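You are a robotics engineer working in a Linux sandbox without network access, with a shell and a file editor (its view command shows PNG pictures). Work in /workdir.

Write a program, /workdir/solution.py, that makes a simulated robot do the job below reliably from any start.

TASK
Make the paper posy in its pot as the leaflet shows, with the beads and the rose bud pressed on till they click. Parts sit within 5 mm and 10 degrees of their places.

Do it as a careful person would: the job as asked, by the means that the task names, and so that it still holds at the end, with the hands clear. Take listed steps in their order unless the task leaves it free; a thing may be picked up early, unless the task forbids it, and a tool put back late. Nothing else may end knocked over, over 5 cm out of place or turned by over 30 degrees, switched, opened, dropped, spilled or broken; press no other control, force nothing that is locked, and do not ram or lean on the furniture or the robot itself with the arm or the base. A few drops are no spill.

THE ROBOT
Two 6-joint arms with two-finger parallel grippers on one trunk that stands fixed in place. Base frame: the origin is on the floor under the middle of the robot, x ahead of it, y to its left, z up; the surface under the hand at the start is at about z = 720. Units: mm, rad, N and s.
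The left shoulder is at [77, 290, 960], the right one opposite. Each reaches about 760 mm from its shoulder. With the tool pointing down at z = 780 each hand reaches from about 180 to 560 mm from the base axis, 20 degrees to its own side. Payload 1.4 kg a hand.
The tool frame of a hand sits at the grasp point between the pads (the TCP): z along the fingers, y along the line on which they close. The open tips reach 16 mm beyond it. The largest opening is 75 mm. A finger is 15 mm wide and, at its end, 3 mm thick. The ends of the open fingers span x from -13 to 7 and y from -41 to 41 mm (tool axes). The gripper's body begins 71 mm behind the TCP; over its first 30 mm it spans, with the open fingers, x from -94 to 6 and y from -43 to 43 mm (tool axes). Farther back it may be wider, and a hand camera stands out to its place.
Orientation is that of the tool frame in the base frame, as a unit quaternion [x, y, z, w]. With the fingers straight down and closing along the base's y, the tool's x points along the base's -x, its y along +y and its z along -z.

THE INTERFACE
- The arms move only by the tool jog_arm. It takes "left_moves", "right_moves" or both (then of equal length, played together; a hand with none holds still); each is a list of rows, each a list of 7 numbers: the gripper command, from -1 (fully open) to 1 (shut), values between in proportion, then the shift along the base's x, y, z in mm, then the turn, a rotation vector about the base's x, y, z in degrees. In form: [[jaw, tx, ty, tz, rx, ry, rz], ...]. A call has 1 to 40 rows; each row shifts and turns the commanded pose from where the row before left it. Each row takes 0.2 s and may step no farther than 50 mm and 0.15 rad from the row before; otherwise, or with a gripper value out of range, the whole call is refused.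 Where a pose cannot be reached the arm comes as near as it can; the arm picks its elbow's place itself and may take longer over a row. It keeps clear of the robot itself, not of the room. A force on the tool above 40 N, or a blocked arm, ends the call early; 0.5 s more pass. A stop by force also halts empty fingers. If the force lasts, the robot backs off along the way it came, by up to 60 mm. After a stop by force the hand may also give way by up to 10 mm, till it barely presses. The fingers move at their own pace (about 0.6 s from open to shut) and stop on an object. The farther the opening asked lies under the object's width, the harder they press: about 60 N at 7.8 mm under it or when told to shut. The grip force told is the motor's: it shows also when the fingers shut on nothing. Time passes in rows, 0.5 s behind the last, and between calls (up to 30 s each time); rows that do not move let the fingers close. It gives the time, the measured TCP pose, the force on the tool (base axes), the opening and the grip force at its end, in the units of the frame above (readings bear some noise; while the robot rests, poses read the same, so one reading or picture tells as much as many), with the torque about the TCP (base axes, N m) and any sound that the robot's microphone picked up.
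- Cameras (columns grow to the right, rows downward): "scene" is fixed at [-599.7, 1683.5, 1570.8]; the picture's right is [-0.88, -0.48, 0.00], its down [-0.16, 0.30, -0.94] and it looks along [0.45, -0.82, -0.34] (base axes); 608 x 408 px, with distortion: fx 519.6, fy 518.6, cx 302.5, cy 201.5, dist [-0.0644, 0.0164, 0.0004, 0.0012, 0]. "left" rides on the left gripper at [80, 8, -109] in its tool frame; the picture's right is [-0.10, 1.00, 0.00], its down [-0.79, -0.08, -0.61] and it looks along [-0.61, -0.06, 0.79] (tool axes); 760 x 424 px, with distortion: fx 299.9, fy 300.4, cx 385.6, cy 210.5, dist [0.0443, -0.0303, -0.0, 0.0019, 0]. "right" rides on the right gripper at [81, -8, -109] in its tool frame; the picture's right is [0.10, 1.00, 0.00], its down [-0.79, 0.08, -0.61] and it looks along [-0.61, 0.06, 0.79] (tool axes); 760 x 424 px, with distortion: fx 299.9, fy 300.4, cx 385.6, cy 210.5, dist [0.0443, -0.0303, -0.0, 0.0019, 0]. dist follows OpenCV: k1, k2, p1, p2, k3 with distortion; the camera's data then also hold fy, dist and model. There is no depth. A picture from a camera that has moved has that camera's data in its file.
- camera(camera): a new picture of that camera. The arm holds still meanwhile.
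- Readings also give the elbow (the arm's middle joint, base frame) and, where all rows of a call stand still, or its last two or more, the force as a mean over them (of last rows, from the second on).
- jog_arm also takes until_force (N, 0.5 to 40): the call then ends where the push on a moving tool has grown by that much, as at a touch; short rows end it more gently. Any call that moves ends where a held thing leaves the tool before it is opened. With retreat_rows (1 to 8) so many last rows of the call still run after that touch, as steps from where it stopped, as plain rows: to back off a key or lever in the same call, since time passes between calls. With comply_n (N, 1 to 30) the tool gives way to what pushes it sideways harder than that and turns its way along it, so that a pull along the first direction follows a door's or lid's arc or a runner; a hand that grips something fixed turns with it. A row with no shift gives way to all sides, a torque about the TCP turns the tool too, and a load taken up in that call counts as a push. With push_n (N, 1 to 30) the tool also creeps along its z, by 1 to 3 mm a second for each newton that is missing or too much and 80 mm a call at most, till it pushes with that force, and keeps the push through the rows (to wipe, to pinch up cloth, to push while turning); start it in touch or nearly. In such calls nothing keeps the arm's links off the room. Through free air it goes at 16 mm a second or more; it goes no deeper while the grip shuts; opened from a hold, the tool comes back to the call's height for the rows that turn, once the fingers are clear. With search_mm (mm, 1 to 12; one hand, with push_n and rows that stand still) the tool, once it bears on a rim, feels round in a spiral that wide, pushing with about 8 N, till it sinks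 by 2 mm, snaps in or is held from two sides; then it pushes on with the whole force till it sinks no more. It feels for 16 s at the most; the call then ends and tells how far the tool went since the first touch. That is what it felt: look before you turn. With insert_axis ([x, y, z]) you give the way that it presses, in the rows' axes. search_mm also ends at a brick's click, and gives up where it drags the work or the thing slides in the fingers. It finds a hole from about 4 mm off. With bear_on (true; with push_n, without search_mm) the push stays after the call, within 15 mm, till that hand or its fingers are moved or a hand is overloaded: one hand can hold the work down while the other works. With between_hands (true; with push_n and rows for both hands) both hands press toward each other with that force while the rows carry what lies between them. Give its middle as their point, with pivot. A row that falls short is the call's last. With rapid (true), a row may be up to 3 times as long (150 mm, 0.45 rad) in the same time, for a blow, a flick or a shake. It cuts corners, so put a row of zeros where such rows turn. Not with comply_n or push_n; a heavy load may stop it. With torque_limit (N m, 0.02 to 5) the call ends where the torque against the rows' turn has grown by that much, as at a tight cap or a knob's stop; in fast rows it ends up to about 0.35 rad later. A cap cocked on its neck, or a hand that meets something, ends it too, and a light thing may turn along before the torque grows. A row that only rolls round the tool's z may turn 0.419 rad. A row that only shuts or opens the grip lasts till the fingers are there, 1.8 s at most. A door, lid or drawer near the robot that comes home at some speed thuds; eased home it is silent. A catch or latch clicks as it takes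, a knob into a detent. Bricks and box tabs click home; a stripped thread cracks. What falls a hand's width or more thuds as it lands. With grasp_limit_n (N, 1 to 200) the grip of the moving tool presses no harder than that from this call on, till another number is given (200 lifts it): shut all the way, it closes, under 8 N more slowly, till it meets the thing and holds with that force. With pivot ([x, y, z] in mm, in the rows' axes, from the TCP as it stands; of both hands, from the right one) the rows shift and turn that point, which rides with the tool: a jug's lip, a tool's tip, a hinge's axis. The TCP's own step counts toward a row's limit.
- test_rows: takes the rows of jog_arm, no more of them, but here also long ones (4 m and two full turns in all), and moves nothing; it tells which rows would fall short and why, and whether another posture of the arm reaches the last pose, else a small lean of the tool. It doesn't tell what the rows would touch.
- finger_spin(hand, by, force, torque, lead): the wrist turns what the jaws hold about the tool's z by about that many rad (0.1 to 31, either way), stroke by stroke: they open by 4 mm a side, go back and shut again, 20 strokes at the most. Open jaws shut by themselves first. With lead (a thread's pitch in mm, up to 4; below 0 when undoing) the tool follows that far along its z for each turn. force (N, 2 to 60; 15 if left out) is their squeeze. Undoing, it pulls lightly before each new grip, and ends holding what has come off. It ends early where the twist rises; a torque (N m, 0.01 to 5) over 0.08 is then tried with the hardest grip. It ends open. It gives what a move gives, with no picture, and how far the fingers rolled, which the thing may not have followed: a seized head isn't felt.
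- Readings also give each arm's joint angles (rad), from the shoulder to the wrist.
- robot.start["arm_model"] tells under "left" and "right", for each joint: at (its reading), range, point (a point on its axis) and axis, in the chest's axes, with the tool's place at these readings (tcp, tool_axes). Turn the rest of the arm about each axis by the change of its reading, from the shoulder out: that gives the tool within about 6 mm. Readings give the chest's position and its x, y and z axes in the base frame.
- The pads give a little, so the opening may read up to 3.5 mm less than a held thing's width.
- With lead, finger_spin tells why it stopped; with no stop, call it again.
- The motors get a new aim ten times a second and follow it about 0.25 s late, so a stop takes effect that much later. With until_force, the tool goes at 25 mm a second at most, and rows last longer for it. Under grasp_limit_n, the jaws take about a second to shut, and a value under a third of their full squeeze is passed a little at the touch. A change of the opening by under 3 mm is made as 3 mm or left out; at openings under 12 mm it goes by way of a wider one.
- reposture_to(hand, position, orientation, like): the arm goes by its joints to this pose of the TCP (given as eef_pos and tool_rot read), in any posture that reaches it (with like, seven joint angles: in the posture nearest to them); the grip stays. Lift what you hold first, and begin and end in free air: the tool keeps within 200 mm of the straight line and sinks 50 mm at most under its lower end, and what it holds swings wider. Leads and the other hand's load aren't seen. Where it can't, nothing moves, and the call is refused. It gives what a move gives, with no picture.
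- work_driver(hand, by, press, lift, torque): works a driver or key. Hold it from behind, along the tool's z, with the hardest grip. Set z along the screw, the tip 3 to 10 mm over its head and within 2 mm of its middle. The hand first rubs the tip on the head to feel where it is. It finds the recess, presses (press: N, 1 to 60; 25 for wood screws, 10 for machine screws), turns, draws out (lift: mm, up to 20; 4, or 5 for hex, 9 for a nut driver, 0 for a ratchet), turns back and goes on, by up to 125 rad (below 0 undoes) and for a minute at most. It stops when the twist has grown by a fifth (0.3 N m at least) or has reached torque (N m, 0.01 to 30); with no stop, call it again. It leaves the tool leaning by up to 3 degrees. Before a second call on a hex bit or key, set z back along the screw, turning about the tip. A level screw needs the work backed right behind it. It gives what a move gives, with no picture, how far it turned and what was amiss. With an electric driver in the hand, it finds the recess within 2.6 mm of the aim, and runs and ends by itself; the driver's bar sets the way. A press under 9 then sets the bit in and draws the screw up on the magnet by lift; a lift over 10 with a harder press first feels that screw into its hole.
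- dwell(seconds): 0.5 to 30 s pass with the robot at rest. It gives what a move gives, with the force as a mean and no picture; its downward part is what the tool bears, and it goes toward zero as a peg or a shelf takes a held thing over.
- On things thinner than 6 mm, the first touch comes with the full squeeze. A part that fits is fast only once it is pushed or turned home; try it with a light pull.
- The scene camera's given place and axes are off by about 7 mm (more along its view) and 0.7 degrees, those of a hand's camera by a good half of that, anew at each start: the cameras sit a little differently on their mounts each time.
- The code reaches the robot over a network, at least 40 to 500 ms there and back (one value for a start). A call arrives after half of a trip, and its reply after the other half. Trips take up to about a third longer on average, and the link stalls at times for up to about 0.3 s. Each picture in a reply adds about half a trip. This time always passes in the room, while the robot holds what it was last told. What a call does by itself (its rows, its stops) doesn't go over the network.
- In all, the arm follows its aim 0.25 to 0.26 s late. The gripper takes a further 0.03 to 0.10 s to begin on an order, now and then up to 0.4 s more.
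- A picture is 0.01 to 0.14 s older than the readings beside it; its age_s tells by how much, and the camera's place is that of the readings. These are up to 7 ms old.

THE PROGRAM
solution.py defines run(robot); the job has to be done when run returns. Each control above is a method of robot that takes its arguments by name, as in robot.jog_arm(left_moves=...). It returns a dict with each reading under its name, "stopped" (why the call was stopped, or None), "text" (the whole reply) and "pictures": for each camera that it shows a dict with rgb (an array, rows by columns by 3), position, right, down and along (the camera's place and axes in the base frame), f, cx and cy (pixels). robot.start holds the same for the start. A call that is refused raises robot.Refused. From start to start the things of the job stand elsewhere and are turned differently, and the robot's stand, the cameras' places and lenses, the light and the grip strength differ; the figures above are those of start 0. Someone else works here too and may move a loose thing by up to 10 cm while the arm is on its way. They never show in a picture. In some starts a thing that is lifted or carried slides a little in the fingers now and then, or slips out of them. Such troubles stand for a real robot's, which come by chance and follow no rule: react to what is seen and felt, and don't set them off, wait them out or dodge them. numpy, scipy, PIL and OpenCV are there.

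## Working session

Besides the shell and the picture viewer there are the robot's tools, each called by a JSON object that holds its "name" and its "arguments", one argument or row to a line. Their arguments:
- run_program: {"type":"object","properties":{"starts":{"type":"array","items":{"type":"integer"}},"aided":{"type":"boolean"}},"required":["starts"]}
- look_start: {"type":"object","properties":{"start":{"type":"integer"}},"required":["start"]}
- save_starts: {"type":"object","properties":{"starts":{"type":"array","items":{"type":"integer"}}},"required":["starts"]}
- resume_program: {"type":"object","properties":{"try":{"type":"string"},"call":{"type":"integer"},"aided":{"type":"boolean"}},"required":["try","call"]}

Start 0 reads:
t: 0.0
left_eef_pos: [309.1, 125.4, 987.8]
left_tool_rot: [0.001, 1.0, -0.003, 0.0]
left_force: [-0.9, 0.2, 0.8]
left_torque: [-0.02, 0.01, 0.0]
left_width: 75.0
left_grip_force: 0.0
left_joint angles: [0.536, 0.262, 0.0, 1.497, 1.379, 1.566, 0.532]
left_elbow: [136.0, 255.0, 1215.1]
right_eef_pos: [308.9, -124.1, 965.5]
right_tool_rot: [-0.002, 1.0, 0.003, 0.0]
right_force: [0.8, -0.4, 0.4]
right_torque: [-0.01, 0.0, 0.01]
right_width: 75.0
right_grip_force: 0.0
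right_joint angles: [0.539, 0.265, 0.0, 1.581, 1.293, 1.567, 0.534]
right_elbow: [137.0, -254.0, 1215.0]
chest position: [-0.0, 0.1, 960.0]
chest axes: [[1.0, 0.0, 0.0], [0.0, 1.0, 0.0], [0.0, 0.0, 1.0]]
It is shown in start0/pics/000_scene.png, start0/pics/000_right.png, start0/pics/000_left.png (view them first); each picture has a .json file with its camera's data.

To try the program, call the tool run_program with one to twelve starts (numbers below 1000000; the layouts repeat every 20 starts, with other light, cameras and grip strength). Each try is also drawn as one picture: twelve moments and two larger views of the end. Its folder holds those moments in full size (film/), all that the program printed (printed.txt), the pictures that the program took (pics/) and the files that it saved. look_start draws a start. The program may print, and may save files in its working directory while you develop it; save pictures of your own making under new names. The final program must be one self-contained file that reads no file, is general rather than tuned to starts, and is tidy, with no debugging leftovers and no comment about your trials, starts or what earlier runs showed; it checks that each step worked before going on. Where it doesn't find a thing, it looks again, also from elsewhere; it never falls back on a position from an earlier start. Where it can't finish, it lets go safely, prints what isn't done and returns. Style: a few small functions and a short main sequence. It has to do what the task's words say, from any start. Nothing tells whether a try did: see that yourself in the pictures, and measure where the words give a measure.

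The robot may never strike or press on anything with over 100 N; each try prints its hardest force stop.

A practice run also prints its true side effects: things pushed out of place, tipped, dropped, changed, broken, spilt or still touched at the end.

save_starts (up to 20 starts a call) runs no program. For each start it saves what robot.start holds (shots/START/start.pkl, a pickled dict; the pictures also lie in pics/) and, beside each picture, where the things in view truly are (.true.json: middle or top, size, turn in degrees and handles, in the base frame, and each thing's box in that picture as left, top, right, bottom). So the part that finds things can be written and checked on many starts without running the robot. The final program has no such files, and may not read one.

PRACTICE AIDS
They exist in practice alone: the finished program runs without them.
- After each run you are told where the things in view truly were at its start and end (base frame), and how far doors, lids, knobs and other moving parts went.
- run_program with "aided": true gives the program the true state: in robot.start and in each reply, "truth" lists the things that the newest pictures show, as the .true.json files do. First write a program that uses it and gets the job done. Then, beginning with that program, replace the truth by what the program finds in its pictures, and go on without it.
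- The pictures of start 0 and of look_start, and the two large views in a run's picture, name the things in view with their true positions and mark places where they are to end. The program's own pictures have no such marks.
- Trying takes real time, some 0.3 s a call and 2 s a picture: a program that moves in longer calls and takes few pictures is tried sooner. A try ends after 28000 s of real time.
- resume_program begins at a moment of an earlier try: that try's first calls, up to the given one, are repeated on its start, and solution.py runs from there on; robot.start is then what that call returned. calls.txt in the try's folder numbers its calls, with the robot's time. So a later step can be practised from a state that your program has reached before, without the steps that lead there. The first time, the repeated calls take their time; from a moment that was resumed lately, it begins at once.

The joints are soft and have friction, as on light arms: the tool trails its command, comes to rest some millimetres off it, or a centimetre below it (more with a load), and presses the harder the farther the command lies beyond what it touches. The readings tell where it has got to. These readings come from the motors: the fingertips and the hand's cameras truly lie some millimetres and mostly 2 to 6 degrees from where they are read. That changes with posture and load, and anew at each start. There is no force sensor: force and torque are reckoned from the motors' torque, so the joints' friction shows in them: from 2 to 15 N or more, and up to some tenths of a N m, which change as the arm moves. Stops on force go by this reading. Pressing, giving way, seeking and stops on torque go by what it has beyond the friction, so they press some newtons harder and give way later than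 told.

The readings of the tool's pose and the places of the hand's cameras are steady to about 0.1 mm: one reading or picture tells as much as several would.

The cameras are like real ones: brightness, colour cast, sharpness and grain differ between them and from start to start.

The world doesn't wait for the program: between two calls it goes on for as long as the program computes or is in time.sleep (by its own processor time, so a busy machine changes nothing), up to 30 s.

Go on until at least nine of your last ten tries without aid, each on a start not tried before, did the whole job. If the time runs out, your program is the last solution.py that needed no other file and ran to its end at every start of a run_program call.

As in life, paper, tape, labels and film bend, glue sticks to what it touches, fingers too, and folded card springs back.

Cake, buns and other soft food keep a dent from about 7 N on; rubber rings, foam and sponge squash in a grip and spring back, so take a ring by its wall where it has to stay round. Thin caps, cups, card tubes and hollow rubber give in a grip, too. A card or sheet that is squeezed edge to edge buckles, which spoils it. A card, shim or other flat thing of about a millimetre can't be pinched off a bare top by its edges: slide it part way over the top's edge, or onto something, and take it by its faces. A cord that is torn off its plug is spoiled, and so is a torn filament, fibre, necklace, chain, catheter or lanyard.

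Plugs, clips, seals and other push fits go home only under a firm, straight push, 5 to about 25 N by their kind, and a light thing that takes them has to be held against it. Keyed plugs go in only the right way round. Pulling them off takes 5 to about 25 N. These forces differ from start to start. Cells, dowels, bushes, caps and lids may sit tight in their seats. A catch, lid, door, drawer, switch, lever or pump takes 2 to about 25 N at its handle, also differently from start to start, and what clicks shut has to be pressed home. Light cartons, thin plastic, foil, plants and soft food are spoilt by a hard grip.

```bash
cd /workdir; ls -laR . | head -50; cat start0/pics/*.json; nproc; python3 --version
```

```text
.:
total 16
drwxr-xr-x  4 agent agent 4096 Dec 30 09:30 .
drwxr-xr-x 22 root  root  4096 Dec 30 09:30 ..
drwxr-xr-x  2 agent agent 4096 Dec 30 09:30 pics
drwxr-xr-x  3 agent agent 4096 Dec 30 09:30 start0

./pics:
total 8
drwxr-xr-x 2 agent agent 4096 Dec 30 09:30 .
drwxr-xr-x 4 agent agent 4096 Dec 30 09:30 ..

./start0:
total 12
drwxr-xr-x 3 agent agent 4096 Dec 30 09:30 .
drwxr-xr-x 4 agent agent 4096 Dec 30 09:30 ..
drwxr-xr-x 2 agent agent 4096 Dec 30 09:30 pics

./start0/pics:
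total 1224
drwxr-xr-x 2 agent agent   4096 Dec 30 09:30 .
drwxr-xr-x 3 agent agent   4096 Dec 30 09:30 ..
-rw-r--r-- 1 agent agent    271 Jan  1  1970 000_left.json
-rw-r--r-- 1 agent agent 422014 Jan  1  1970 000_left.png
-rw-r--r-- 1 agent agent    272 Jan  1  1970 000_right.json
-rw-r--r-- 1 agent agent 457625 Jan  1  1970 000_right.png
-rw-r--r-- 1 agent agent    277 Jan  1  1970 000_scene.json
-rw-r--r-- 1 agent agent 344512 Jan  1  1970 000_scene.png
{"position": [229.0, 136.2, 1096.6], "right": [0.1012, 0.9948, -0.0083], "down": [0.7865, -0.0748, 0.613], "along": [0.6092, -0.0685, -0.79], "f": 299.9, "cx": 385.6, "cy": 210.5, "fy": 300.4, "dist": [0.0443, -0.0303, -0.0, 0.0019, 0], "model": "radial", "age_s": 0.052}{"position": [227.7, -132.9, 1073.7], "right": [-0.1002, 0.9949, 0.0035], "down": [0.7872, 0.0771, 0.6119], "along": [0.6085, 0.0641, -0.791], "f": 299.9, "cx": 385.6, "cy": 210.5, "fy": 300.4, "dist": [0.0443, -0.0303, -0.0, 0.0019, 0], "model": "radial", "age_s": 0.032}{"position": [-599.7, 1683.5, 1570.8], "right": [-0.8758, -0.4827, 0.0], "down": [-0.1643, 0.2981, -0.9403], "along": [0.4539, -0.8235, -0.3404], "f": 519.6, "cx": 302.5, "cy": 201.5, "fy": 518.6, "dist": [-0.0644, 0.0164, 0.0004, 0.0012, 0], "model": "radial", "age_s": 0.045}2
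Python 3.13.15
```

View /workdir/start0/pics/000_scene.png

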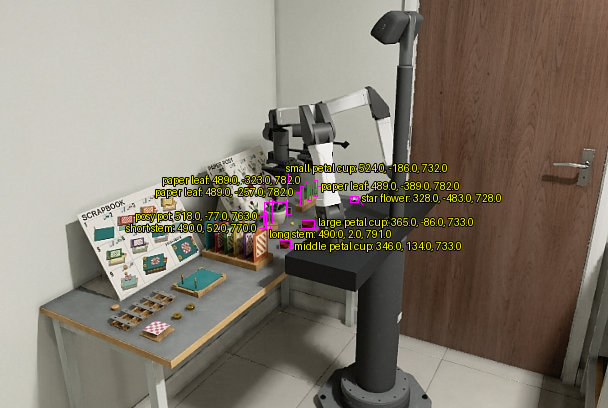

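View /workdir/start0/pics/000_right.png

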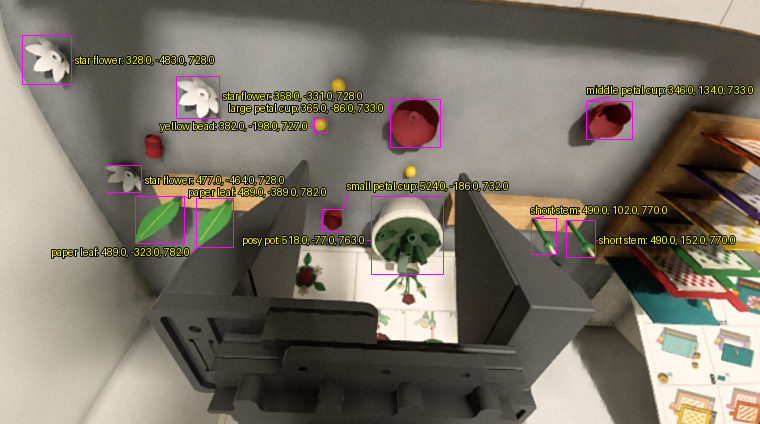

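View /workdir/start0/pics/000_left.png

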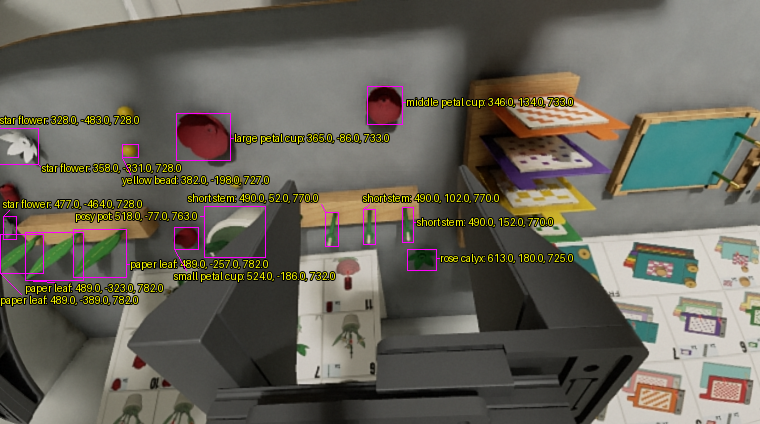

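{"name": "save_starts", "arguments": {
  "starts": [0,1,2,3,4,5,6,7,8,9,10,11,12,13,14,15,16,17,18,19]
}}

```text
shots/0: start.pkl, pics/000_scene.true.json, pics/000_right.true.json, pics/000_left.true.json
shots/1: start.pkl, pics/000_scene.true.json, pics/000_right.true.json, pics/000_left.true.json
shots/2: start.pkl, pics/000_scene.true.json, pics/000_right.true.json, pics/000_left.true.json
shots/3: start.pkl, pics/000_scene.true.json, pics/000_right.true.json, pics/000_left.true.json
shots/4: start.pkl, pics/000_scene.true.json, pics/000_right.true.json, pics/000_left.true.json
shots/5: start.pkl, pics/000_scene.true.json, pics/000_right.true.json, pics/000_left.true.json
shots/6: start.pkl, pics/000_scene.true.json, pics/000_right.true.json, pics/000_left.true.json
shots/7: start.pkl, pics/000_scene.true.json, pics/000_right.true.json, pics/000_left.true.json
shots/8: start.pkl, pics/000_scene.true.json, pics/000_right.true.json, pics/000_left.true.json
shots/9: start.pkl, pics/000_scene.true.json, pics/000_right.true.json, pics/000_left.true.json
shots/10: start.pkl, pics/000_scene.true.json, pics/000_right.true.json, pics/000_left.true.json
shots/11: start.pkl, pics/000_scene.true.json, pics/000_right.true.json, pics/000_left.true.json
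shots/12: start.pkl, pics/000_scene.true.json, pics/000_right.true.json, pics/000_left.true.json
shots/13: start.pkl, pics/000_scene.true.json, pics/000_right.true.json, pics/000_left.true.json
shots/14: start.pkl, pics/000_scene.true.json, pics/000_right.true.json, pics/000_left.true.json
shots/15: start.pkl, pics/000_scene.true.json, pics/000_right.true.json, pics/000_left.true.json
shots/16: start.pkl, pics/000_scene.true.json, pics/000_right.true.json, pics/000_left.true.json
shots/17: start.pkl, pics/000_scene.true.json, pics/000_right.true.json, pics/000_left.true.json
shots/18: start.pkl, pics/000_scene.true.json, pics/000_right.true.json, pics/000_left.true.json
shots/19: start.pkl, pics/000_scene.true.json, pics/000_right.true.json, pics/000_left.true.json
```

{"name": "look_start", "arguments": {
  "start": 1
}}

```text
t: 0.0
left_eef_pos: [315.6, 106.0, 964.6]
left_tool_rot: [0.002, 1.0, -0.002, 0.0]
left_force: [-0.8, -1.0, 0.4]
left_torque: [-0.01, -0.02, 0.0]
left_width: 74.9
left_grip_force: 0.0
left_joint angles: [0.574, 0.326, 0.0, 1.506, 1.309, 1.567, 0.571]
left_elbow: [148.2, 243.0, 1210.0]
right_eef_pos: [332.2, -213.1, 964.8]
right_tool_rot: [0.0, 1.0, 0.004, 0.002]
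right_force: [0.2, -0.3, -0.6]
right_torque: [-0.03, -0.03, 0.01]
right_width: 74.9
right_grip_force: 0.0
right_joint angles: [0.265, 0.209, 0.0, 1.653, 1.274, 1.564, 0.265]
right_elbow: [132.1, -279.9, 1218.0]
chest position: [-0.1, 0.0, 960.0]
chest axes: [[1.0, 0.0, 0.0], [0.0, 1.0, 0.0], [0.0, 0.0, 1.0]]
pictures: runs/002_start1/pics/000_scene.png, runs/002_start1/pics/000_right.png, runs/002_start1/pics/000_left.png
```

```bash
cd /workdir; ls; ls shots/0 shots/0/pics; cat shots/0/pics/000_scene.true.json; echo; cat shots/0/pics/000_right.true.json; echo; python3 -c "
import pickle
s=pickle.load(open('shots/0/start.pkl','rb'))
for k,v in s.items():
    if k=='pictures':
        for c,p in v.items(): print(c,{a:(b if a!='rgb' else b.shape) for a,b in p.items()})
    else: print(k,repr(v))
"
```

```text
pics
runs
shots
start0
shots/0:
pics
start.pkl

shots/0/pics:
000_left.json
000_left.png
000_left.true.json
000_right.json
000_right.png
000_right.true.json
000_scene.json
000_scene.png
000_scene.true.json
{"time_s": 0.0, "things": [{"name": "posy pot", "centre": [518.0, -77.0, 763.0], "size": [100.0, 100.0, 85.0], "yaw": 86.0, "tilt": 0, "foot_top_z": [720.0, 805.0], "box": [264, 202, 287, 225]}, {"name": "paper leaf", "centre": [489.0, -257.0, 782.0], "size": [2.0, 32.0, 112.0], "yaw": 0.0, "tilt": 1, "foot_top_z": [726.0, 838.0], "box": [300, 186, 303, 205]}, {"name": "paper leaf", "centre": [489.0, -323.0, 782.0], "size": [2.0, 32.0, 112.0], "yaw": 0.0, "tilt": 1, "foot_top_z": [726.0, 838.0], "box": [307, 181, 311, 200]}, {"name": "paper leaf", "centre": [489.0, -389.0, 782.0], "size": [2.0, 32.0, 112.0], "yaw": 0.0, "tilt": 1, "foot_top_z": [726.0, 838.0], "box": [313, 180, 317, 196]}, {"name": "short stem", "centre": [490.0, 152.0, 770.0], "size": [14.0, 14.0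, 89.0], "yaw": -90.0, "tilt": 0, "foot_top_z": [726.0, 815.0]}, {"name": "star flower", "centre": [358.0, -331.0, 728.0], "size": [48.0, 43.0, 17.0], "yaw": 110.0, "tilt": 0, "foot_top_z": [720.0, 737.0]}, {"name": "short stem", "centre": [490.0, 102.0, 770.0], "size": [14.0, 14.0, 89.0], "yaw": -90.0, "tilt": 0, "foot_top_z": [726.0, 815.0]}, {"name": "star flower", "centre": [328.0, -483.0, 728.0], "size": [48.0, 43.0, 17.0], "yaw": 117.0, "tilt": 0, "foot_top_z": [720.0, 737.0], "box": [350, 196, 358, 202]}, {"name": "short stem", "centre": [490.0, 52.0, 770.0], "size": [14.0, 14.0, 89.0], "yaw": -90.0, "tilt": 0, "foot_top_z": [726.0, 815.0], "box": [263, 212, 266, 228]}, {"name": "star flower", "centre": [477.0, -464.0, 728.0], "size": [48.0, 43.0, 17.0], "yaw": 164.0, "tilt": 0, "foot_top_z": [720.0, 737.0]}, {"name": "long stem", "centre": [490.0, 2.0, 791.0], "size": [14.0, 14.0, 130.0], "yaw": -90.0, "tilt": 0, "foot_top_z": [726.0, 856.0], "box": [269, 199, 272, 223]}, {"name": "rose calyx", "centre": [613.0, 180.0, 725.0], "size": [50.0, 52.0, 10.0], "yaw": 120.0, "tilt": 0, "foot_top_z": [720.0, 730.0]}, {"name": "large petal cup", "centre": [365.0, -86.0, 733.0], "size": [55.0, 58.0, 26.0], "yaw": -58.0, "tilt": 0, "foot_top_z": [720.0, 746.0], "box": [301, 220, 314, 228]}, {"name": "middle petal cup", "centre": [346.0, 134.0, 733.0], "size": [41.0, 43.0, 26.0], "yaw": -97.0, "tilt": 0, "foot_top_z": [720.0, 746.0], "box": [279, 240, 290, 249]}, {"name": "small petal cup", "centre": [524.0, -186.0, 732.0], "size": [28.0, 30.0, 25.0], "yaw": 71.0, "tilt": 0, "foot_top_z": [720.0, 745.0], "box": [286, 207, 291, 214]}, {"name": "yellow bead", "centre": [382.0, -198.0, 727.0], "size": [15.0, 15.0, 14.0], "yaw": 45.0, "tilt": 0, "foot_top_z": [720.0, 733.0]}]}
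{"time_s": 0.0, "things": [{"name": "posy pot", "centre": [518.0, -77.0, 763.0], "size": [100.0, 100.0, 85.0], "yaw": 86.0, "tilt": 0, "foot_top_z": [720.0, 805.0], "box": [371, 196, 443, 274]}, {"name": "paper leaf", "centre": [489.0, -257.0, 782.0], "size": [2.0, 32.0, 112.0], "yaw": 0.0, "tilt": 1, "foot_top_z": [726.0, 838.0]}, {"name": "paper leaf", "centre": [489.0, -323.0, 782.0], "size": [2.0, 32.0, 112.0], "yaw": 0.0, "tilt": 1, "foot_top_z": [726.0, 838.0], "box": [196, 198, 233, 247]}, {"name": "paper leaf", "centre": [489.0, -389.0, 782.0], "size": [2.0, 32.0, 112.0], "yaw": 0.0, "tilt": 1, "foot_top_z": [726.0, 838.0], "box": [135, 196, 184, 243]}, {"name": "short stem", "centre": [490.0, 152.0, 770.0], "size": [14.0, 14.0, 89.0], "yaw": -90.0, "tilt": 0, "foot_top_z": [726.0, 815.0], "box": [566, 220, 595, 257]}, {"name": "star flower", "centre": [358.0, -331.0, 728.0], "size": [48.0, 43.0, 17.0], "yaw": 110.0, "tilt": 0, "foot_top_z": [720.0, 737.0], "box": [176, 76, 219, 118]}, {"name": "short stem", "centre": [490.0, 102.0, 770.0], "size": [14.0, 14.0, 89.0], "yaw": -90.0, "tilt": 0, "foot_top_z": [726.0, 815.0], "box": [531, 218, 556, 254]}, {"name": "star flower", "centre": [328.0, -483.0, 728.0], "size": [48.0, 43.0, 17.0], "yaw": 117.0, "tilt": 0, "foot_top_z": [720.0, 737.0], "box": [22, 35, 71, 84]}, {"name": "short stem", "centre": [490.0, 52.0, 770.0], "size": [14.0, 14.0, 89.0], "yaw": -90.0, "tilt": 0, "foot_top_z": [726.0, 815.0]}, {"name": "star flower", "centre": [477.0, -464.0, 728.0], "size": [48.0, 43.0, 17.0], "yaw": 164.0, "tilt": 0, "foot_top_z": [720.0, 737.0], "box": [105, 165, 141, 192]}, {"name": "long stem", "centre": [490.0, 2.0, 791.0], "size": [14.0, 14.0, 130.0], "yaw": -90.0, "tilt": 0, "foot_top_z": [726.0, 856.0]}, {"name":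 "rose calyx", "centre": [613.0, 180.0, 725.0], "size": [50.0, 52.0, 10.0], "yaw": 120.0, "tilt": 0, "foot_top_z": [720.0, 730.0]}, {"name": "large petal cup", "centre": [365.0, -86.0, 733.0], "size": [55.0, 58.0, 26.0], "yaw": -58.0, "tilt": 0, "foot_top_z": [720.0, 746.0], "box": [390, 99, 440, 147]}, {"name": "middle petal cup", "centre": [346.0, 134.0, 733.0], "size": [41.0, 43.0, 26.0], "yaw": -97.0, "tilt": 0, "foot_top_z": [720.0, 746.0], "box": [586, 101, 632, 139]}, {"name": "small petal cup", "centre": [524.0, -186.0, 732.0], "size": [28.0, 30.0, 25.0], "yaw": 71.0, "tilt": 0, "foot_top_z": [720.0, 745.0], "box": [322, 209, 343, 231]}, {"name": "yellow bead", "centre": [382.0, -198.0, 727.0], "size": [15.0, 15.0, 14.0], "yaw": 45.0, "tilt": 0, "foot_top_z": [720.0, 733.0], "box": [314, 118, 327, 132]}]}
stopped None
text 't: 0.0\nleft_eef_pos: [309.1, 125.4, 987.8]\nleft_tool_rot: [0.001, 1.0, -0.003, 0.0]\nleft_force: [-0.9, 0.2, 0.8]\nleft_torque: [-0.02, 0.01, 0.0]\nleft_width: 75.0\nleft_grip_force: 0.0\nleft_joint angles: [0.536, 0.262, 0.0, 1.497, 1.379, 1.566, 0.532]\nleft_elbow: [136.0, 255.0, 1215.1]\nright_eef_pos: [308.9, -124.1, 965.5]\nright_tool_rot: [-0.002, 1.0, 0.003, 0.0]\nright_force: [0.8, -0.4, 0.4]\nright_torque: [-0.01, 0.0, 0.01]\nright_width: 75.0\nright_grip_force: 0.0\nright_joint angles: [0.539, 0.265, 0.0, 1.581, 1.293, 1.567, 0.534]\nright_elbow: [137.0, -254.0, 1215.0]\nchest position: [-0.0, 0.1, 960.0]\nchest axes: [[1.0, 0.0, 0.0], [0.0, 1.0, 0.0], [0.0, 0.0, 1.0]]'
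t 0.0
left_eef_pos [309.1, 125.4, 987.8]
left_tool_rot [0.001, 1.0, -0.003, 0.0]
left_force [-0.9, 0.2, 0.8]
left_torque [-0.02, 0.01, 0.0]
left_width 75.0
left_grip_force 0.0
left_joint angles [0.536, 0.262, 0.0, 1.497, 1.379, 1.566, 0.532]
left_elbow [136.0, 255.0, 1215.1]
right_eef_pos [308.9, -124.1, 965.5]
right_tool_rot [-0.002, 1.0, 0.003, 0.0]
right_force [0.8, -0.4, 0.4]
right_torque [-0.01, 0.0, 0.01]
right_width 75.0
right_grip_force 0.0
right_joint angles [0.539, 0.265, 0.0, 1.581, 1.293, 1.567, 0.534]
right_elbow [137.0, -254.0, 1215.0]
chest position [-0.0, 0.1, 960.0]
chest axes [[1.0, 0.0, 0.0], [0.0, 1.0, 0.0], [0.0, 0.0, 1.0]]
scene {'position': array([-599.7, 1683.5, 1570.8]), 'right': array([-0.8758, -0.4827,  0.    ]), 'down': array([-0.1643,  0.2981, -0.9403]), 'along': array([ 0.4539, -0.8235, -0.3404]), 'f': 519.6, 'cx': 302.5, 'cy': 201.5, 'fy': 518.6, 'dist': array([-0.0644,  0.0164,  0.0004,  0.0012,  0.    ]), 'model': 'radial', 'age_s': 0.045, 'rgb': (408, 608, 3)}
right {'position': array([ 227.7, -132.9, 1073.7]), 'right': array([-0.1002,  0.9949,  0.0035]), 'down': array([0.7872, 0.0771, 0.6119]), 'along': array([ 0.6085,  0.0641, -0.791 ]), 'f': 299.9, 'cx': 385.6, 'cy': 210.5, 'fy': 300.4, 'dist': array([ 0.0443, -0.0303, -0.    ,  0.0019,  0.    ]), 'model': 'radial', 'age_s': 0.032, 'rgb': (424, 760, 3)}
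left {'position': array([ 229. ,  136.2, 1096.6]), 'right': array([ 0.1012,  0.9948, -0.0083]), 'down': array([ 0.7865, -0.0748,  0.613 ]), 'along': array([ 0.6092, -0.0685, -0.79  ]), 'f': 299.9, 'cx': 385.6, 'cy': 210.5, 'fy': 300.4, 'dist': array([ 0.0443, -0.0303, -0.    ,  0.0019,  0.    ]), 'model': 'radial', 'age_s': 0.052, 'rgb': (424, 760, 3)}
arm_model {'left': {'at': [0.53512, 0.26128, 0.0, 1.49802, 1.37794, 1.56521, 0.53285], 'range': [[-2.58309, 3.01942], [-1.53589, 2.05949], [0.0, 0.0], [0.03491, 3.05433], [-1.53589, 1.53589], [0.03491, 3.10669], [-2.05949, 2.05949]], 'point': [[60.0, 300.0, -40.9], [77.2, 289.8, 0.0], [77.2, 289.8, 0.0], [135.9, 255.0, 255.0], [352.5, 126.5, 268.1], [386.8, 106.3, 194.2], [352.9, 126.2, 158.8]], 'axis': [[0.0, 0.0, -1.0], [0.51, 0.8602, 0.0], [0.0, 0.0, 0.0], [0.51, 0.8602, 0.0], [0.51, 0.8602, 0.0], [0.8602, -0.5099, 0.0043], [-0.0008, 0.0069, 1.0]], 'slides': [False, False, False, False, False, False, False], 'tcp': [309.0, 125.4, 27.7], 'tool_axes': [[-1.0, 0.0023, -0.0009], [0.0023, 1.0, -0.0069], [0.0008, -0.0069, -1.0]]}, 'right': {'at': [0.53896, 0.26512, 0.0, 1.58092, 1.29277, 1.56661, 0.53477], 'range': [[-2.58309, 3.01942], [-1.53589, 2.05949], [0.0, 0.0], [0.03491, 3.05433], [-1.53589, 1.53589], [0.03491, 3.10669], [-2.05949, 2.05949]], 'point': [[60.0, -300.0, -40.9], [77.2, -289.7, 0.0], [77.2, -289.7, 0.0], [136.5, -254.2, 254.8], [352.9, -124.8, 245.9], [387.0, -104.5, 172.0], [353.1, -124.6, 136.6]], 'axis': [[0.0, 0.0, 1.0], [-0.5132, 0.8583, 0.0], [0.0, 0.0, 0.0], [-0.5132, 0.8583, 0.0], [-0.5132, 0.8583, 0.0], [-0.8583, -0.5132, -0.0028], [0.0002, 0.005, -1.0]], 'slides': [False, False, False, False, False, False, False], 'tcp': [309.1, -124.1, 5.6], 'tool_axes': [[-1.0, -0.0042, -0.0003], [-0.0042, 1.0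, 0.005], [0.0002, 0.005, -1.0]]}}
```

View /workdir/runs/002_start1/pics/000_right.png

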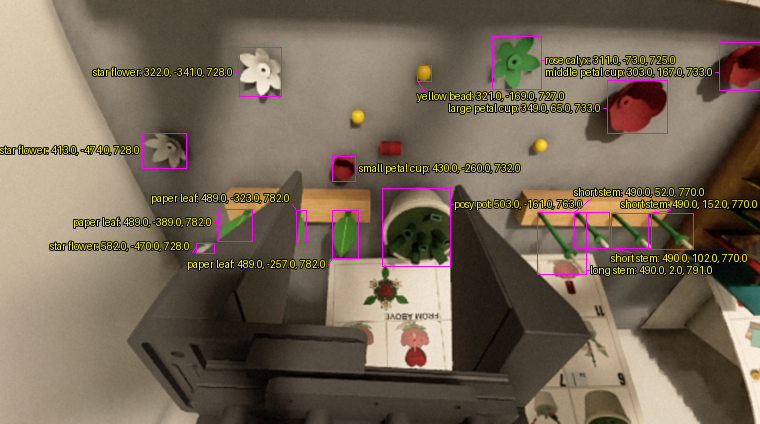

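View /workdir/runs/002_start1/pics/000_scene.png

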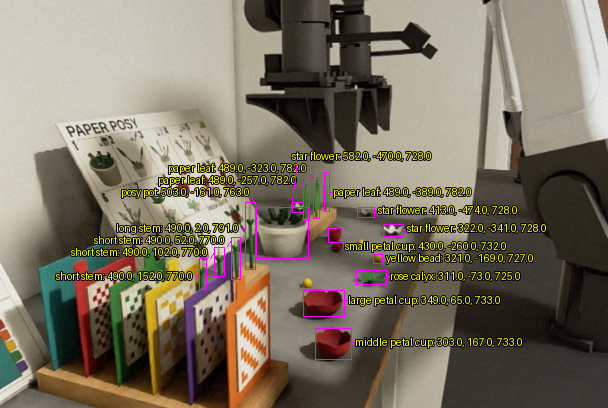

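```bash
cd /workdir; mkdir -p tools view; cat > tools/survey.py <<'E'
import json,glob,pickle,numpy as np
from PIL import Image
for s in range(20):
    st=pickle.load(open(f'shots/{s}/start.pkl','rb'))
    th={}
    for c in ['scene','left','right']:
        for t in json.load(open(f'shots/{s}/pics/000_{c}.true.json'))['things']:
            th[(t['name'],tuple(t['centre']))]=t
    print('==',s,st['left_eef_pos'],st['right_eef_pos'],st['pictures']['scene']['position'] if 'pictures' in st else st['scene']['position'])
    for k,t in sorted(th.items()):
        print('   ',t['name'],t['centre'],t['size'],t['yaw'],t['tilt'],{a:b for a,b in t.items() if a not in('name','centre','size','yaw','tilt','box','foot_top_z')})
E
python3 tools/survey.py | head -120
python3 - <<'E'
from PIL import Image
for c,(w,h) in dict(scene=(608,408),right=(760,424),left=(760,424)).items():
  for k in range(2):
    im=Image.new('RGB',(w*3,h*4))
    for i in range(10):
        im.paste(Image.open(f'/workdir/shots/{k*10+i}/pics/000_{c}.png'),((i%3)*w,(i//3)*h))
    im.save(f'/workdir/view/all_{c}{k}.png')
E
```

```text
== 0 [309.1, 125.4, 987.8] [308.9, -124.1, 965.5] [-599.7 1683.5 1570.8]
    large petal cup [365.0, -86.0, 733.0] [55.0, 58.0, 26.0] -58.0 0 {}
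    long stem [490.0, 2.0, 791.0] [14.0, 14.0, 130.0] -90.0 0 {}
    middle petal cup [346.0, 134.0, 733.0] [41.0, 43.0, 26.0] -97.0 0 {}
    paper leaf [489.0, -389.0, 782.0] [2.0, 32.0, 112.0] 0.0 1 {}
    paper leaf [489.0, -323.0, 782.0] [2.0, 32.0, 112.0] 0.0 1 {}
    paper leaf [489.0, -257.0, 782.0] [2.0, 32.0, 112.0] 0.0 1 {}
    posy pot [518.0, -77.0, 763.0] [100.0, 100.0, 85.0] 86.0 0 {}
    rose calyx [613.0, 180.0, 725.0] [50.0, 52.0, 10.0] 120.0 0 {}
    short stem [490.0, 52.0, 770.0] [14.0, 14.0, 89.0] -90.0 0 {}
    short stem [490.0, 102.0, 770.0] [14.0, 14.0, 89.0] -90.0 0 {}
    short stem [490.0, 152.0, 770.0] [14.0, 14.0, 89.0] -90.0 0 {}
    small petal cup [524.0, -186.0, 732.0] [28.0, 30.0, 25.0] 71.0 0 {}
    star flower [328.0, -483.0, 728.0] [48.0, 43.0, 17.0] 117.0 0 {}
    star flower [358.0, -331.0, 728.0] [48.0, 43.0, 17.0] 110.0 0 {}
    star flower [477.0, -464.0, 728.0] [48.0, 43.0, 17.0] 164.0 0 {}
    yellow bead [382.0, -198.0, 727.0] [15.0, 15.0, 14.0] 45.0 0 {}
== 1 [315.6, 106.0, 964.6] [332.2, -213.1, 964.8] [ 155.6  688.9 1040.5]
    large petal cup [349.0, 65.0, 733.0] [55.0, 58.0, 26.0] -153.0 0 {}
    long stem [490.0, 2.0, 791.0] [14.0, 14.0, 130.0] -90.0 0 {}
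    middle petal cup [303.0, 167.0, 733.0] [41.0, 43.0, 26.0] -138.0 0 {}
    paper leaf [489.0, -389.0, 782.0] [2.0, 32.0, 112.0] 0.0 1 {}
    paper leaf [489.0, -323.0, 782.0] [2.0, 32.0, 112.0] 0.0 1 {}
    paper leaf [489.0, -257.0, 782.0] [2.0, 32.0, 112.0] 0.0 1 {}
    posy pot [503.0, -161.0, 763.0] [100.0, 100.0, 85.0] -106.0 0 {}
    rose calyx [311.0, -73.0, 725.0] [50.0, 52.0, 10.0] 13.0 0 {}
    short stem [490.0, 52.0, 770.0] [14.0, 14.0, 89.0] -90.0 0 {}
    short stem [490.0, 102.0, 770.0] [14.0, 14.0, 89.0] -90.0 0 {}
    short stem [490.0, 152.0, 770.0] [14.0, 14.0, 89.0] -90.0 0 {}
    small petal cup [430.0, -260.0, 732.0] [28.0, 30.0, 25.0] 157.0 0 {}
    star flower [322.0, -341.0, 728.0] [48.0, 43.0, 17.0] 169.0 0 {}
    star flower [413.0, -474.0, 728.0] [48.0, 43.0, 17.0] -55.0 0 {}
    star flower [582.0, -470.0, 728.0] [48.0, 43.0, 17.0] 18.0 0 {}
    yellow bead [321.0, -169.0, 727.0] [15.0, 15.0, 14.0] 144.0 0 {}
== 2 [304.0, 137.9, 965.7] [255.5, -469.4, 964.7] [-201.6  363.5 1244.7]
    large petal cup [385.0, -28.0, 733.0] [55.0, 58.0, 26.0] -21.0 0 {}
    long stem [540.0, -48.0, 791.0] [14.0, 14.0, 130.0] -90.0 0 {}
    middle petal cup [725.0, 94.0, 733.0] [41.0, 43.0, 26.0] -23.0 0 {}
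    paper leaf [539.0, -439.0, 782.0] [2.0, 32.0, 112.0] 0.0 1 {}
    paper leaf [539.0, -373.0, 782.0] [2.0, 32.0, 112.0] 0.0 1 {}
    paper leaf [539.0, -307.0, 782.0] [2.0, 32.0, 112.0] 0.0 1 {}
    posy pot [536.0, -174.0, 763.0] [100.0, 100.0, 85.0] -11.0 0 {}
    rose calyx [436.0, 63.0, 725.0] [50.0, 52.0, 10.0] -42.0 0 {}
    short stem [540.0, 2.0, 770.0] [14.0, 14.0, 89.0] -90.0 0 {}
    short stem [540.0, 52.0, 770.0] [14.0, 14.0, 89.0] -90.0 0 {}
    short stem [540.0, 102.0, 770.0] [14.0, 14.0, 89.0] -90.0 0 {}
    small petal cup [691.0, -455.0, 732.0] [28.0, 30.0, 25.0] 96.0 0 {}
    star flower [437.0, -229.0, 728.0] [48.0, 43.0, 17.0] 84.0 0 {}
    star flower [447.0, -460.0, 728.0] [48.0, 43.0, 17.0] 17.0 0 {}
    star flower [462.0, -312.0, 728.0] [48.0, 43.0, 17.0] -75.0 0 {}
    yellow bead [366.0, -279.0, 727.0] [15.0, 15.0, 14.0] -147.0 0 {}
== 3 [315.9, 110.0, 965.7] [295.8, -155.0, 1004.8] [ 178.  -190.  1714.4]
    large petal cup [425.0, -28.0, 733.0] [55.0, 58.0, 26.0] 82.0 0 {}
    long stem [490.0, -48.0, 791.0] [14.0, 14.0, 130.0] -90.0 0 {}
    middle petal cup [539.0, 13.0, 733.0] [41.0, 43.0, 26.0] -175.0 0 {}
    paper leaf [489.0, -439.0, 782.0] [2.0, 32.0, 112.0] 0.0 1 {}
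    paper leaf [489.0, -373.0, 782.0] [2.0, 32.0, 112.0] 0.0 1 {}
    paper leaf [489.0, -307.0, 782.0] [2.0, 32.0, 112.0] 0.0 1 {}
    posy pot [503.0, -136.0, 763.0] [100.0, 100.0, 85.0] -101.0 0 {}
    rose calyx [409.0, 77.0, 725.0] [50.0, 52.0, 10.0] -33.0 0 {}
    short stem [490.0, 2.0, 770.0] [14.0, 14.0, 89.0] -90.0 0 {}
    short stem [490.0, 52.0, 770.0] [14.0, 14.0, 89.0] -90.0 0 {}
    short stem [490.0, 102.0, 770.0] [14.0, 14.0, 89.0] -90.0 0 {}
    small petal cup [307.0, -115.0, 732.0] [28.0, 30.0, 25.0] -109.0 0 {}
    star flower [319.0, -465.0, 728.0] [48.0, 43.0, 17.0] -162.0 0 {}
    star flower [331.0, -340.0, 728.0] [48.0, 43.0, 17.0] 175.0 0 {}
    star flower [461.0, -523.0, 728.0] [48.0, 43.0, 17.0] -81.0 0 {}
    yellow bead [362.0, -226.0, 727.0] [15.0, 15.0, 14.0] 0.0 0 {}
== 4 [265.1, 68.3, 966.0] [293.9, -158.7, 1014.2] [ -43.9 -165.6 2122.7]
    large petal cup [370.0, -96.0, 733.0] [55.0, 58.0, 26.0] 37.0 0 {}
    long stem [540.0, -48.0, 791.0] [14.0, 14.0, 130.0] -90.0 0 {}
    middle petal cup [446.0, 52.0, 733.0] [41.0, 43.0, 26.0] -99.0 0 {}
    paper leaf [539.0, -439.0, 782.0] [2.0, 32.0, 112.0] 0.0 1 {}
    paper leaf [539.0, -373.0, 782.0] [2.0, 32.0, 112.0] 0.0 1 {}
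    paper leaf [539.0, -307.0, 782.0] [2.0, 32.0, 112.0] 0.0 1 {}
    posy pot [552.0, -202.0, 763.0] [100.0, 100.0, 85.0] 107.0 0 {}
    rose calyx [694.0, 116.0, 725.0] [50.0, 52.0, 10.0] 109.0 0 {}
    short stem [540.0, 2.0, 770.0] [14.0, 14.0, 89.0] -90.0 0 {}
    short stem [540.0, 52.0, 770.0] [14.0, 14.0, 89.0] -90.0 0 {}
    short stem [540.0, 102.0, 770.0] [14.0, 14.0, 89.0] -90.0 0 {}
    small petal cup [393.0, -396.0, 732.0] [28.0, 30.0, 25.0] 35.0 0 {}
    star flower [425.0, -477.0, 728.0] [48.0, 43.0, 17.0] -145.0 0 {}
    star flower [436.0, -284.0, 728.0] [48.0, 43.0, 17.0] 44.0 0 {}
    star flower [659.0, -436.0, 728.0] [48.0, 43.0, 17.0] 127.0 0 {}
    yellow bead [400.0, -31.0, 727.0] [15.0, 15.0, 14.0] -83.0 0 {}
== 5 [285.4, 425.5, 963.8] [344.3, -240.2, 965.4] [  10.2  481.9 1564.6]
    large petal cup [408.0, 107.0, 733.0] [55.0, 58.0, 26.0] 146.0 0 {}
    long stem [540.0, -48.0, 791.0] [14.0, 14.0, 130.0] -90.0 0 {}
    middle petal cup [558.0, -150.0, 733.0] [41.0, 43.0, 26.0] -176.0 0 {}
    paper leaf [539.0, -439.0, 782.0] [2.0, 32.0, 112.0] 0.0 1 {}
    paper leaf [539.0, -373.0, 782.0] [2.0, 32.0, 112.0] 0.0 1 {}
    paper leaf [539.0, -307.0, 782.0] [2.0, 32.0, 112.0] 0.0 1 {}
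    posy pot [424.0, -341.0, 763.0] [100.0, 100.0, 85.0] -117.0 0 {}
    rose calyx [748.0, 97.0, 725.0] [50.0, 52.0, 10.0] -29.0 0 {}
    short stem [540.0, 2.0, 770.0] [14.0, 14.0, 89.0] -90.0 0 {}
    short stem [540.0, 52.0, 770.0] [14.0, 14.0, 89.0] -90.0 0 {}
    short stem [540.0, 102.0, 770.0] [14.0, 14.0, 89.0] -90.0 0 {}
    small petal cup [670.0, -490.0, 732.0] [28.0, 30.0, 25.0] 156.0 0 {}
    star flower [386.0, -486.0, 728.0] [48.0, 43.0, 17.0] -166.0 0 {}
    star flower [431.0, -130.0, 728.0] [48.0, 43.0, 17.0] 113.0 0 {}
    star flower [500.0, -508.0, 728.0] [48.0, 43.0, 17.0] -12.0 0 {}
    yellow bead [477.0, 113.0, 727.0] [15.0, 15.0, 14.0] -97.0 0 {}
== 6 [287.0, 421.3, 962.3] [319.6, -231.2, 1014.1] [-174.4  439.9 1549.1]
    large petal cup [272.0, -21.0, 733.0] [55.0, 58.0, 26.0] 175.0 0 {}
    long stem [490.0, -48.0, 791.0] [14.0, 14.0, 130.0] -90.0 0 {}
    middle petal cup [399.0, -101.0, 733.0] [41.0, 43.0, 26.0] 74.0 0 {}
    paper leaf [489.0, -439.0, 782.0] [2.0, 32.0, 112.0] 0.0 1 {}
    paper leaf [489.0, -373.0, 782.0] [2.0, 32.0, 112.0] 0.0 1 {}
    paper leaf [489.0, -307.0, 782.0] [2.0, 32.0, 112.0] 0.0 1 {}
    posy pot [521.0, -175.0, 763.0] [100.0, 100.0, 85.0] -84.0 0 {}
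    rose calyx [380.0, 120.0, 725.0] [50.0, 52.0, 10.0] -53.0 0 {}
    short stem [490.0, 2.0, 770.0] [14.0, 14.0, 89.0] -90.0 0 {}
    short stem [490.0, 52.0, 770.0] [14.0, 14.0, 89.0] -90.0 0 {}
    short stem [490.0, 102.0, 770.0] [14.0, 14.0, 89.0] -90.0 0 {}
    small petal cup [335.0, -169.0, 732.0] [28.0, 30.0, 25.0] -112.0 0 {}
    star flower [386.0, -6.0, 728.0] [48.0, 43.0, 17.0] 40.0 0 {}
    star flower [401.0, -199.0, 728.0] [48.0, 43.0, 17.0] 118.0 0 {}
    star flower [430.0, -445.0, 728.0] [48.0, 43.0, 17.0] 119.0 0 {}
    yellow bead [552.0, -49.0, 727.0] [15.0, 15.0, 14.0] 13.0 0 {}
== 7 [273.2, 192.1, 1023.4] [318.6, -88.7, 964.5] [ 108.8  638.5 1250.3]
```

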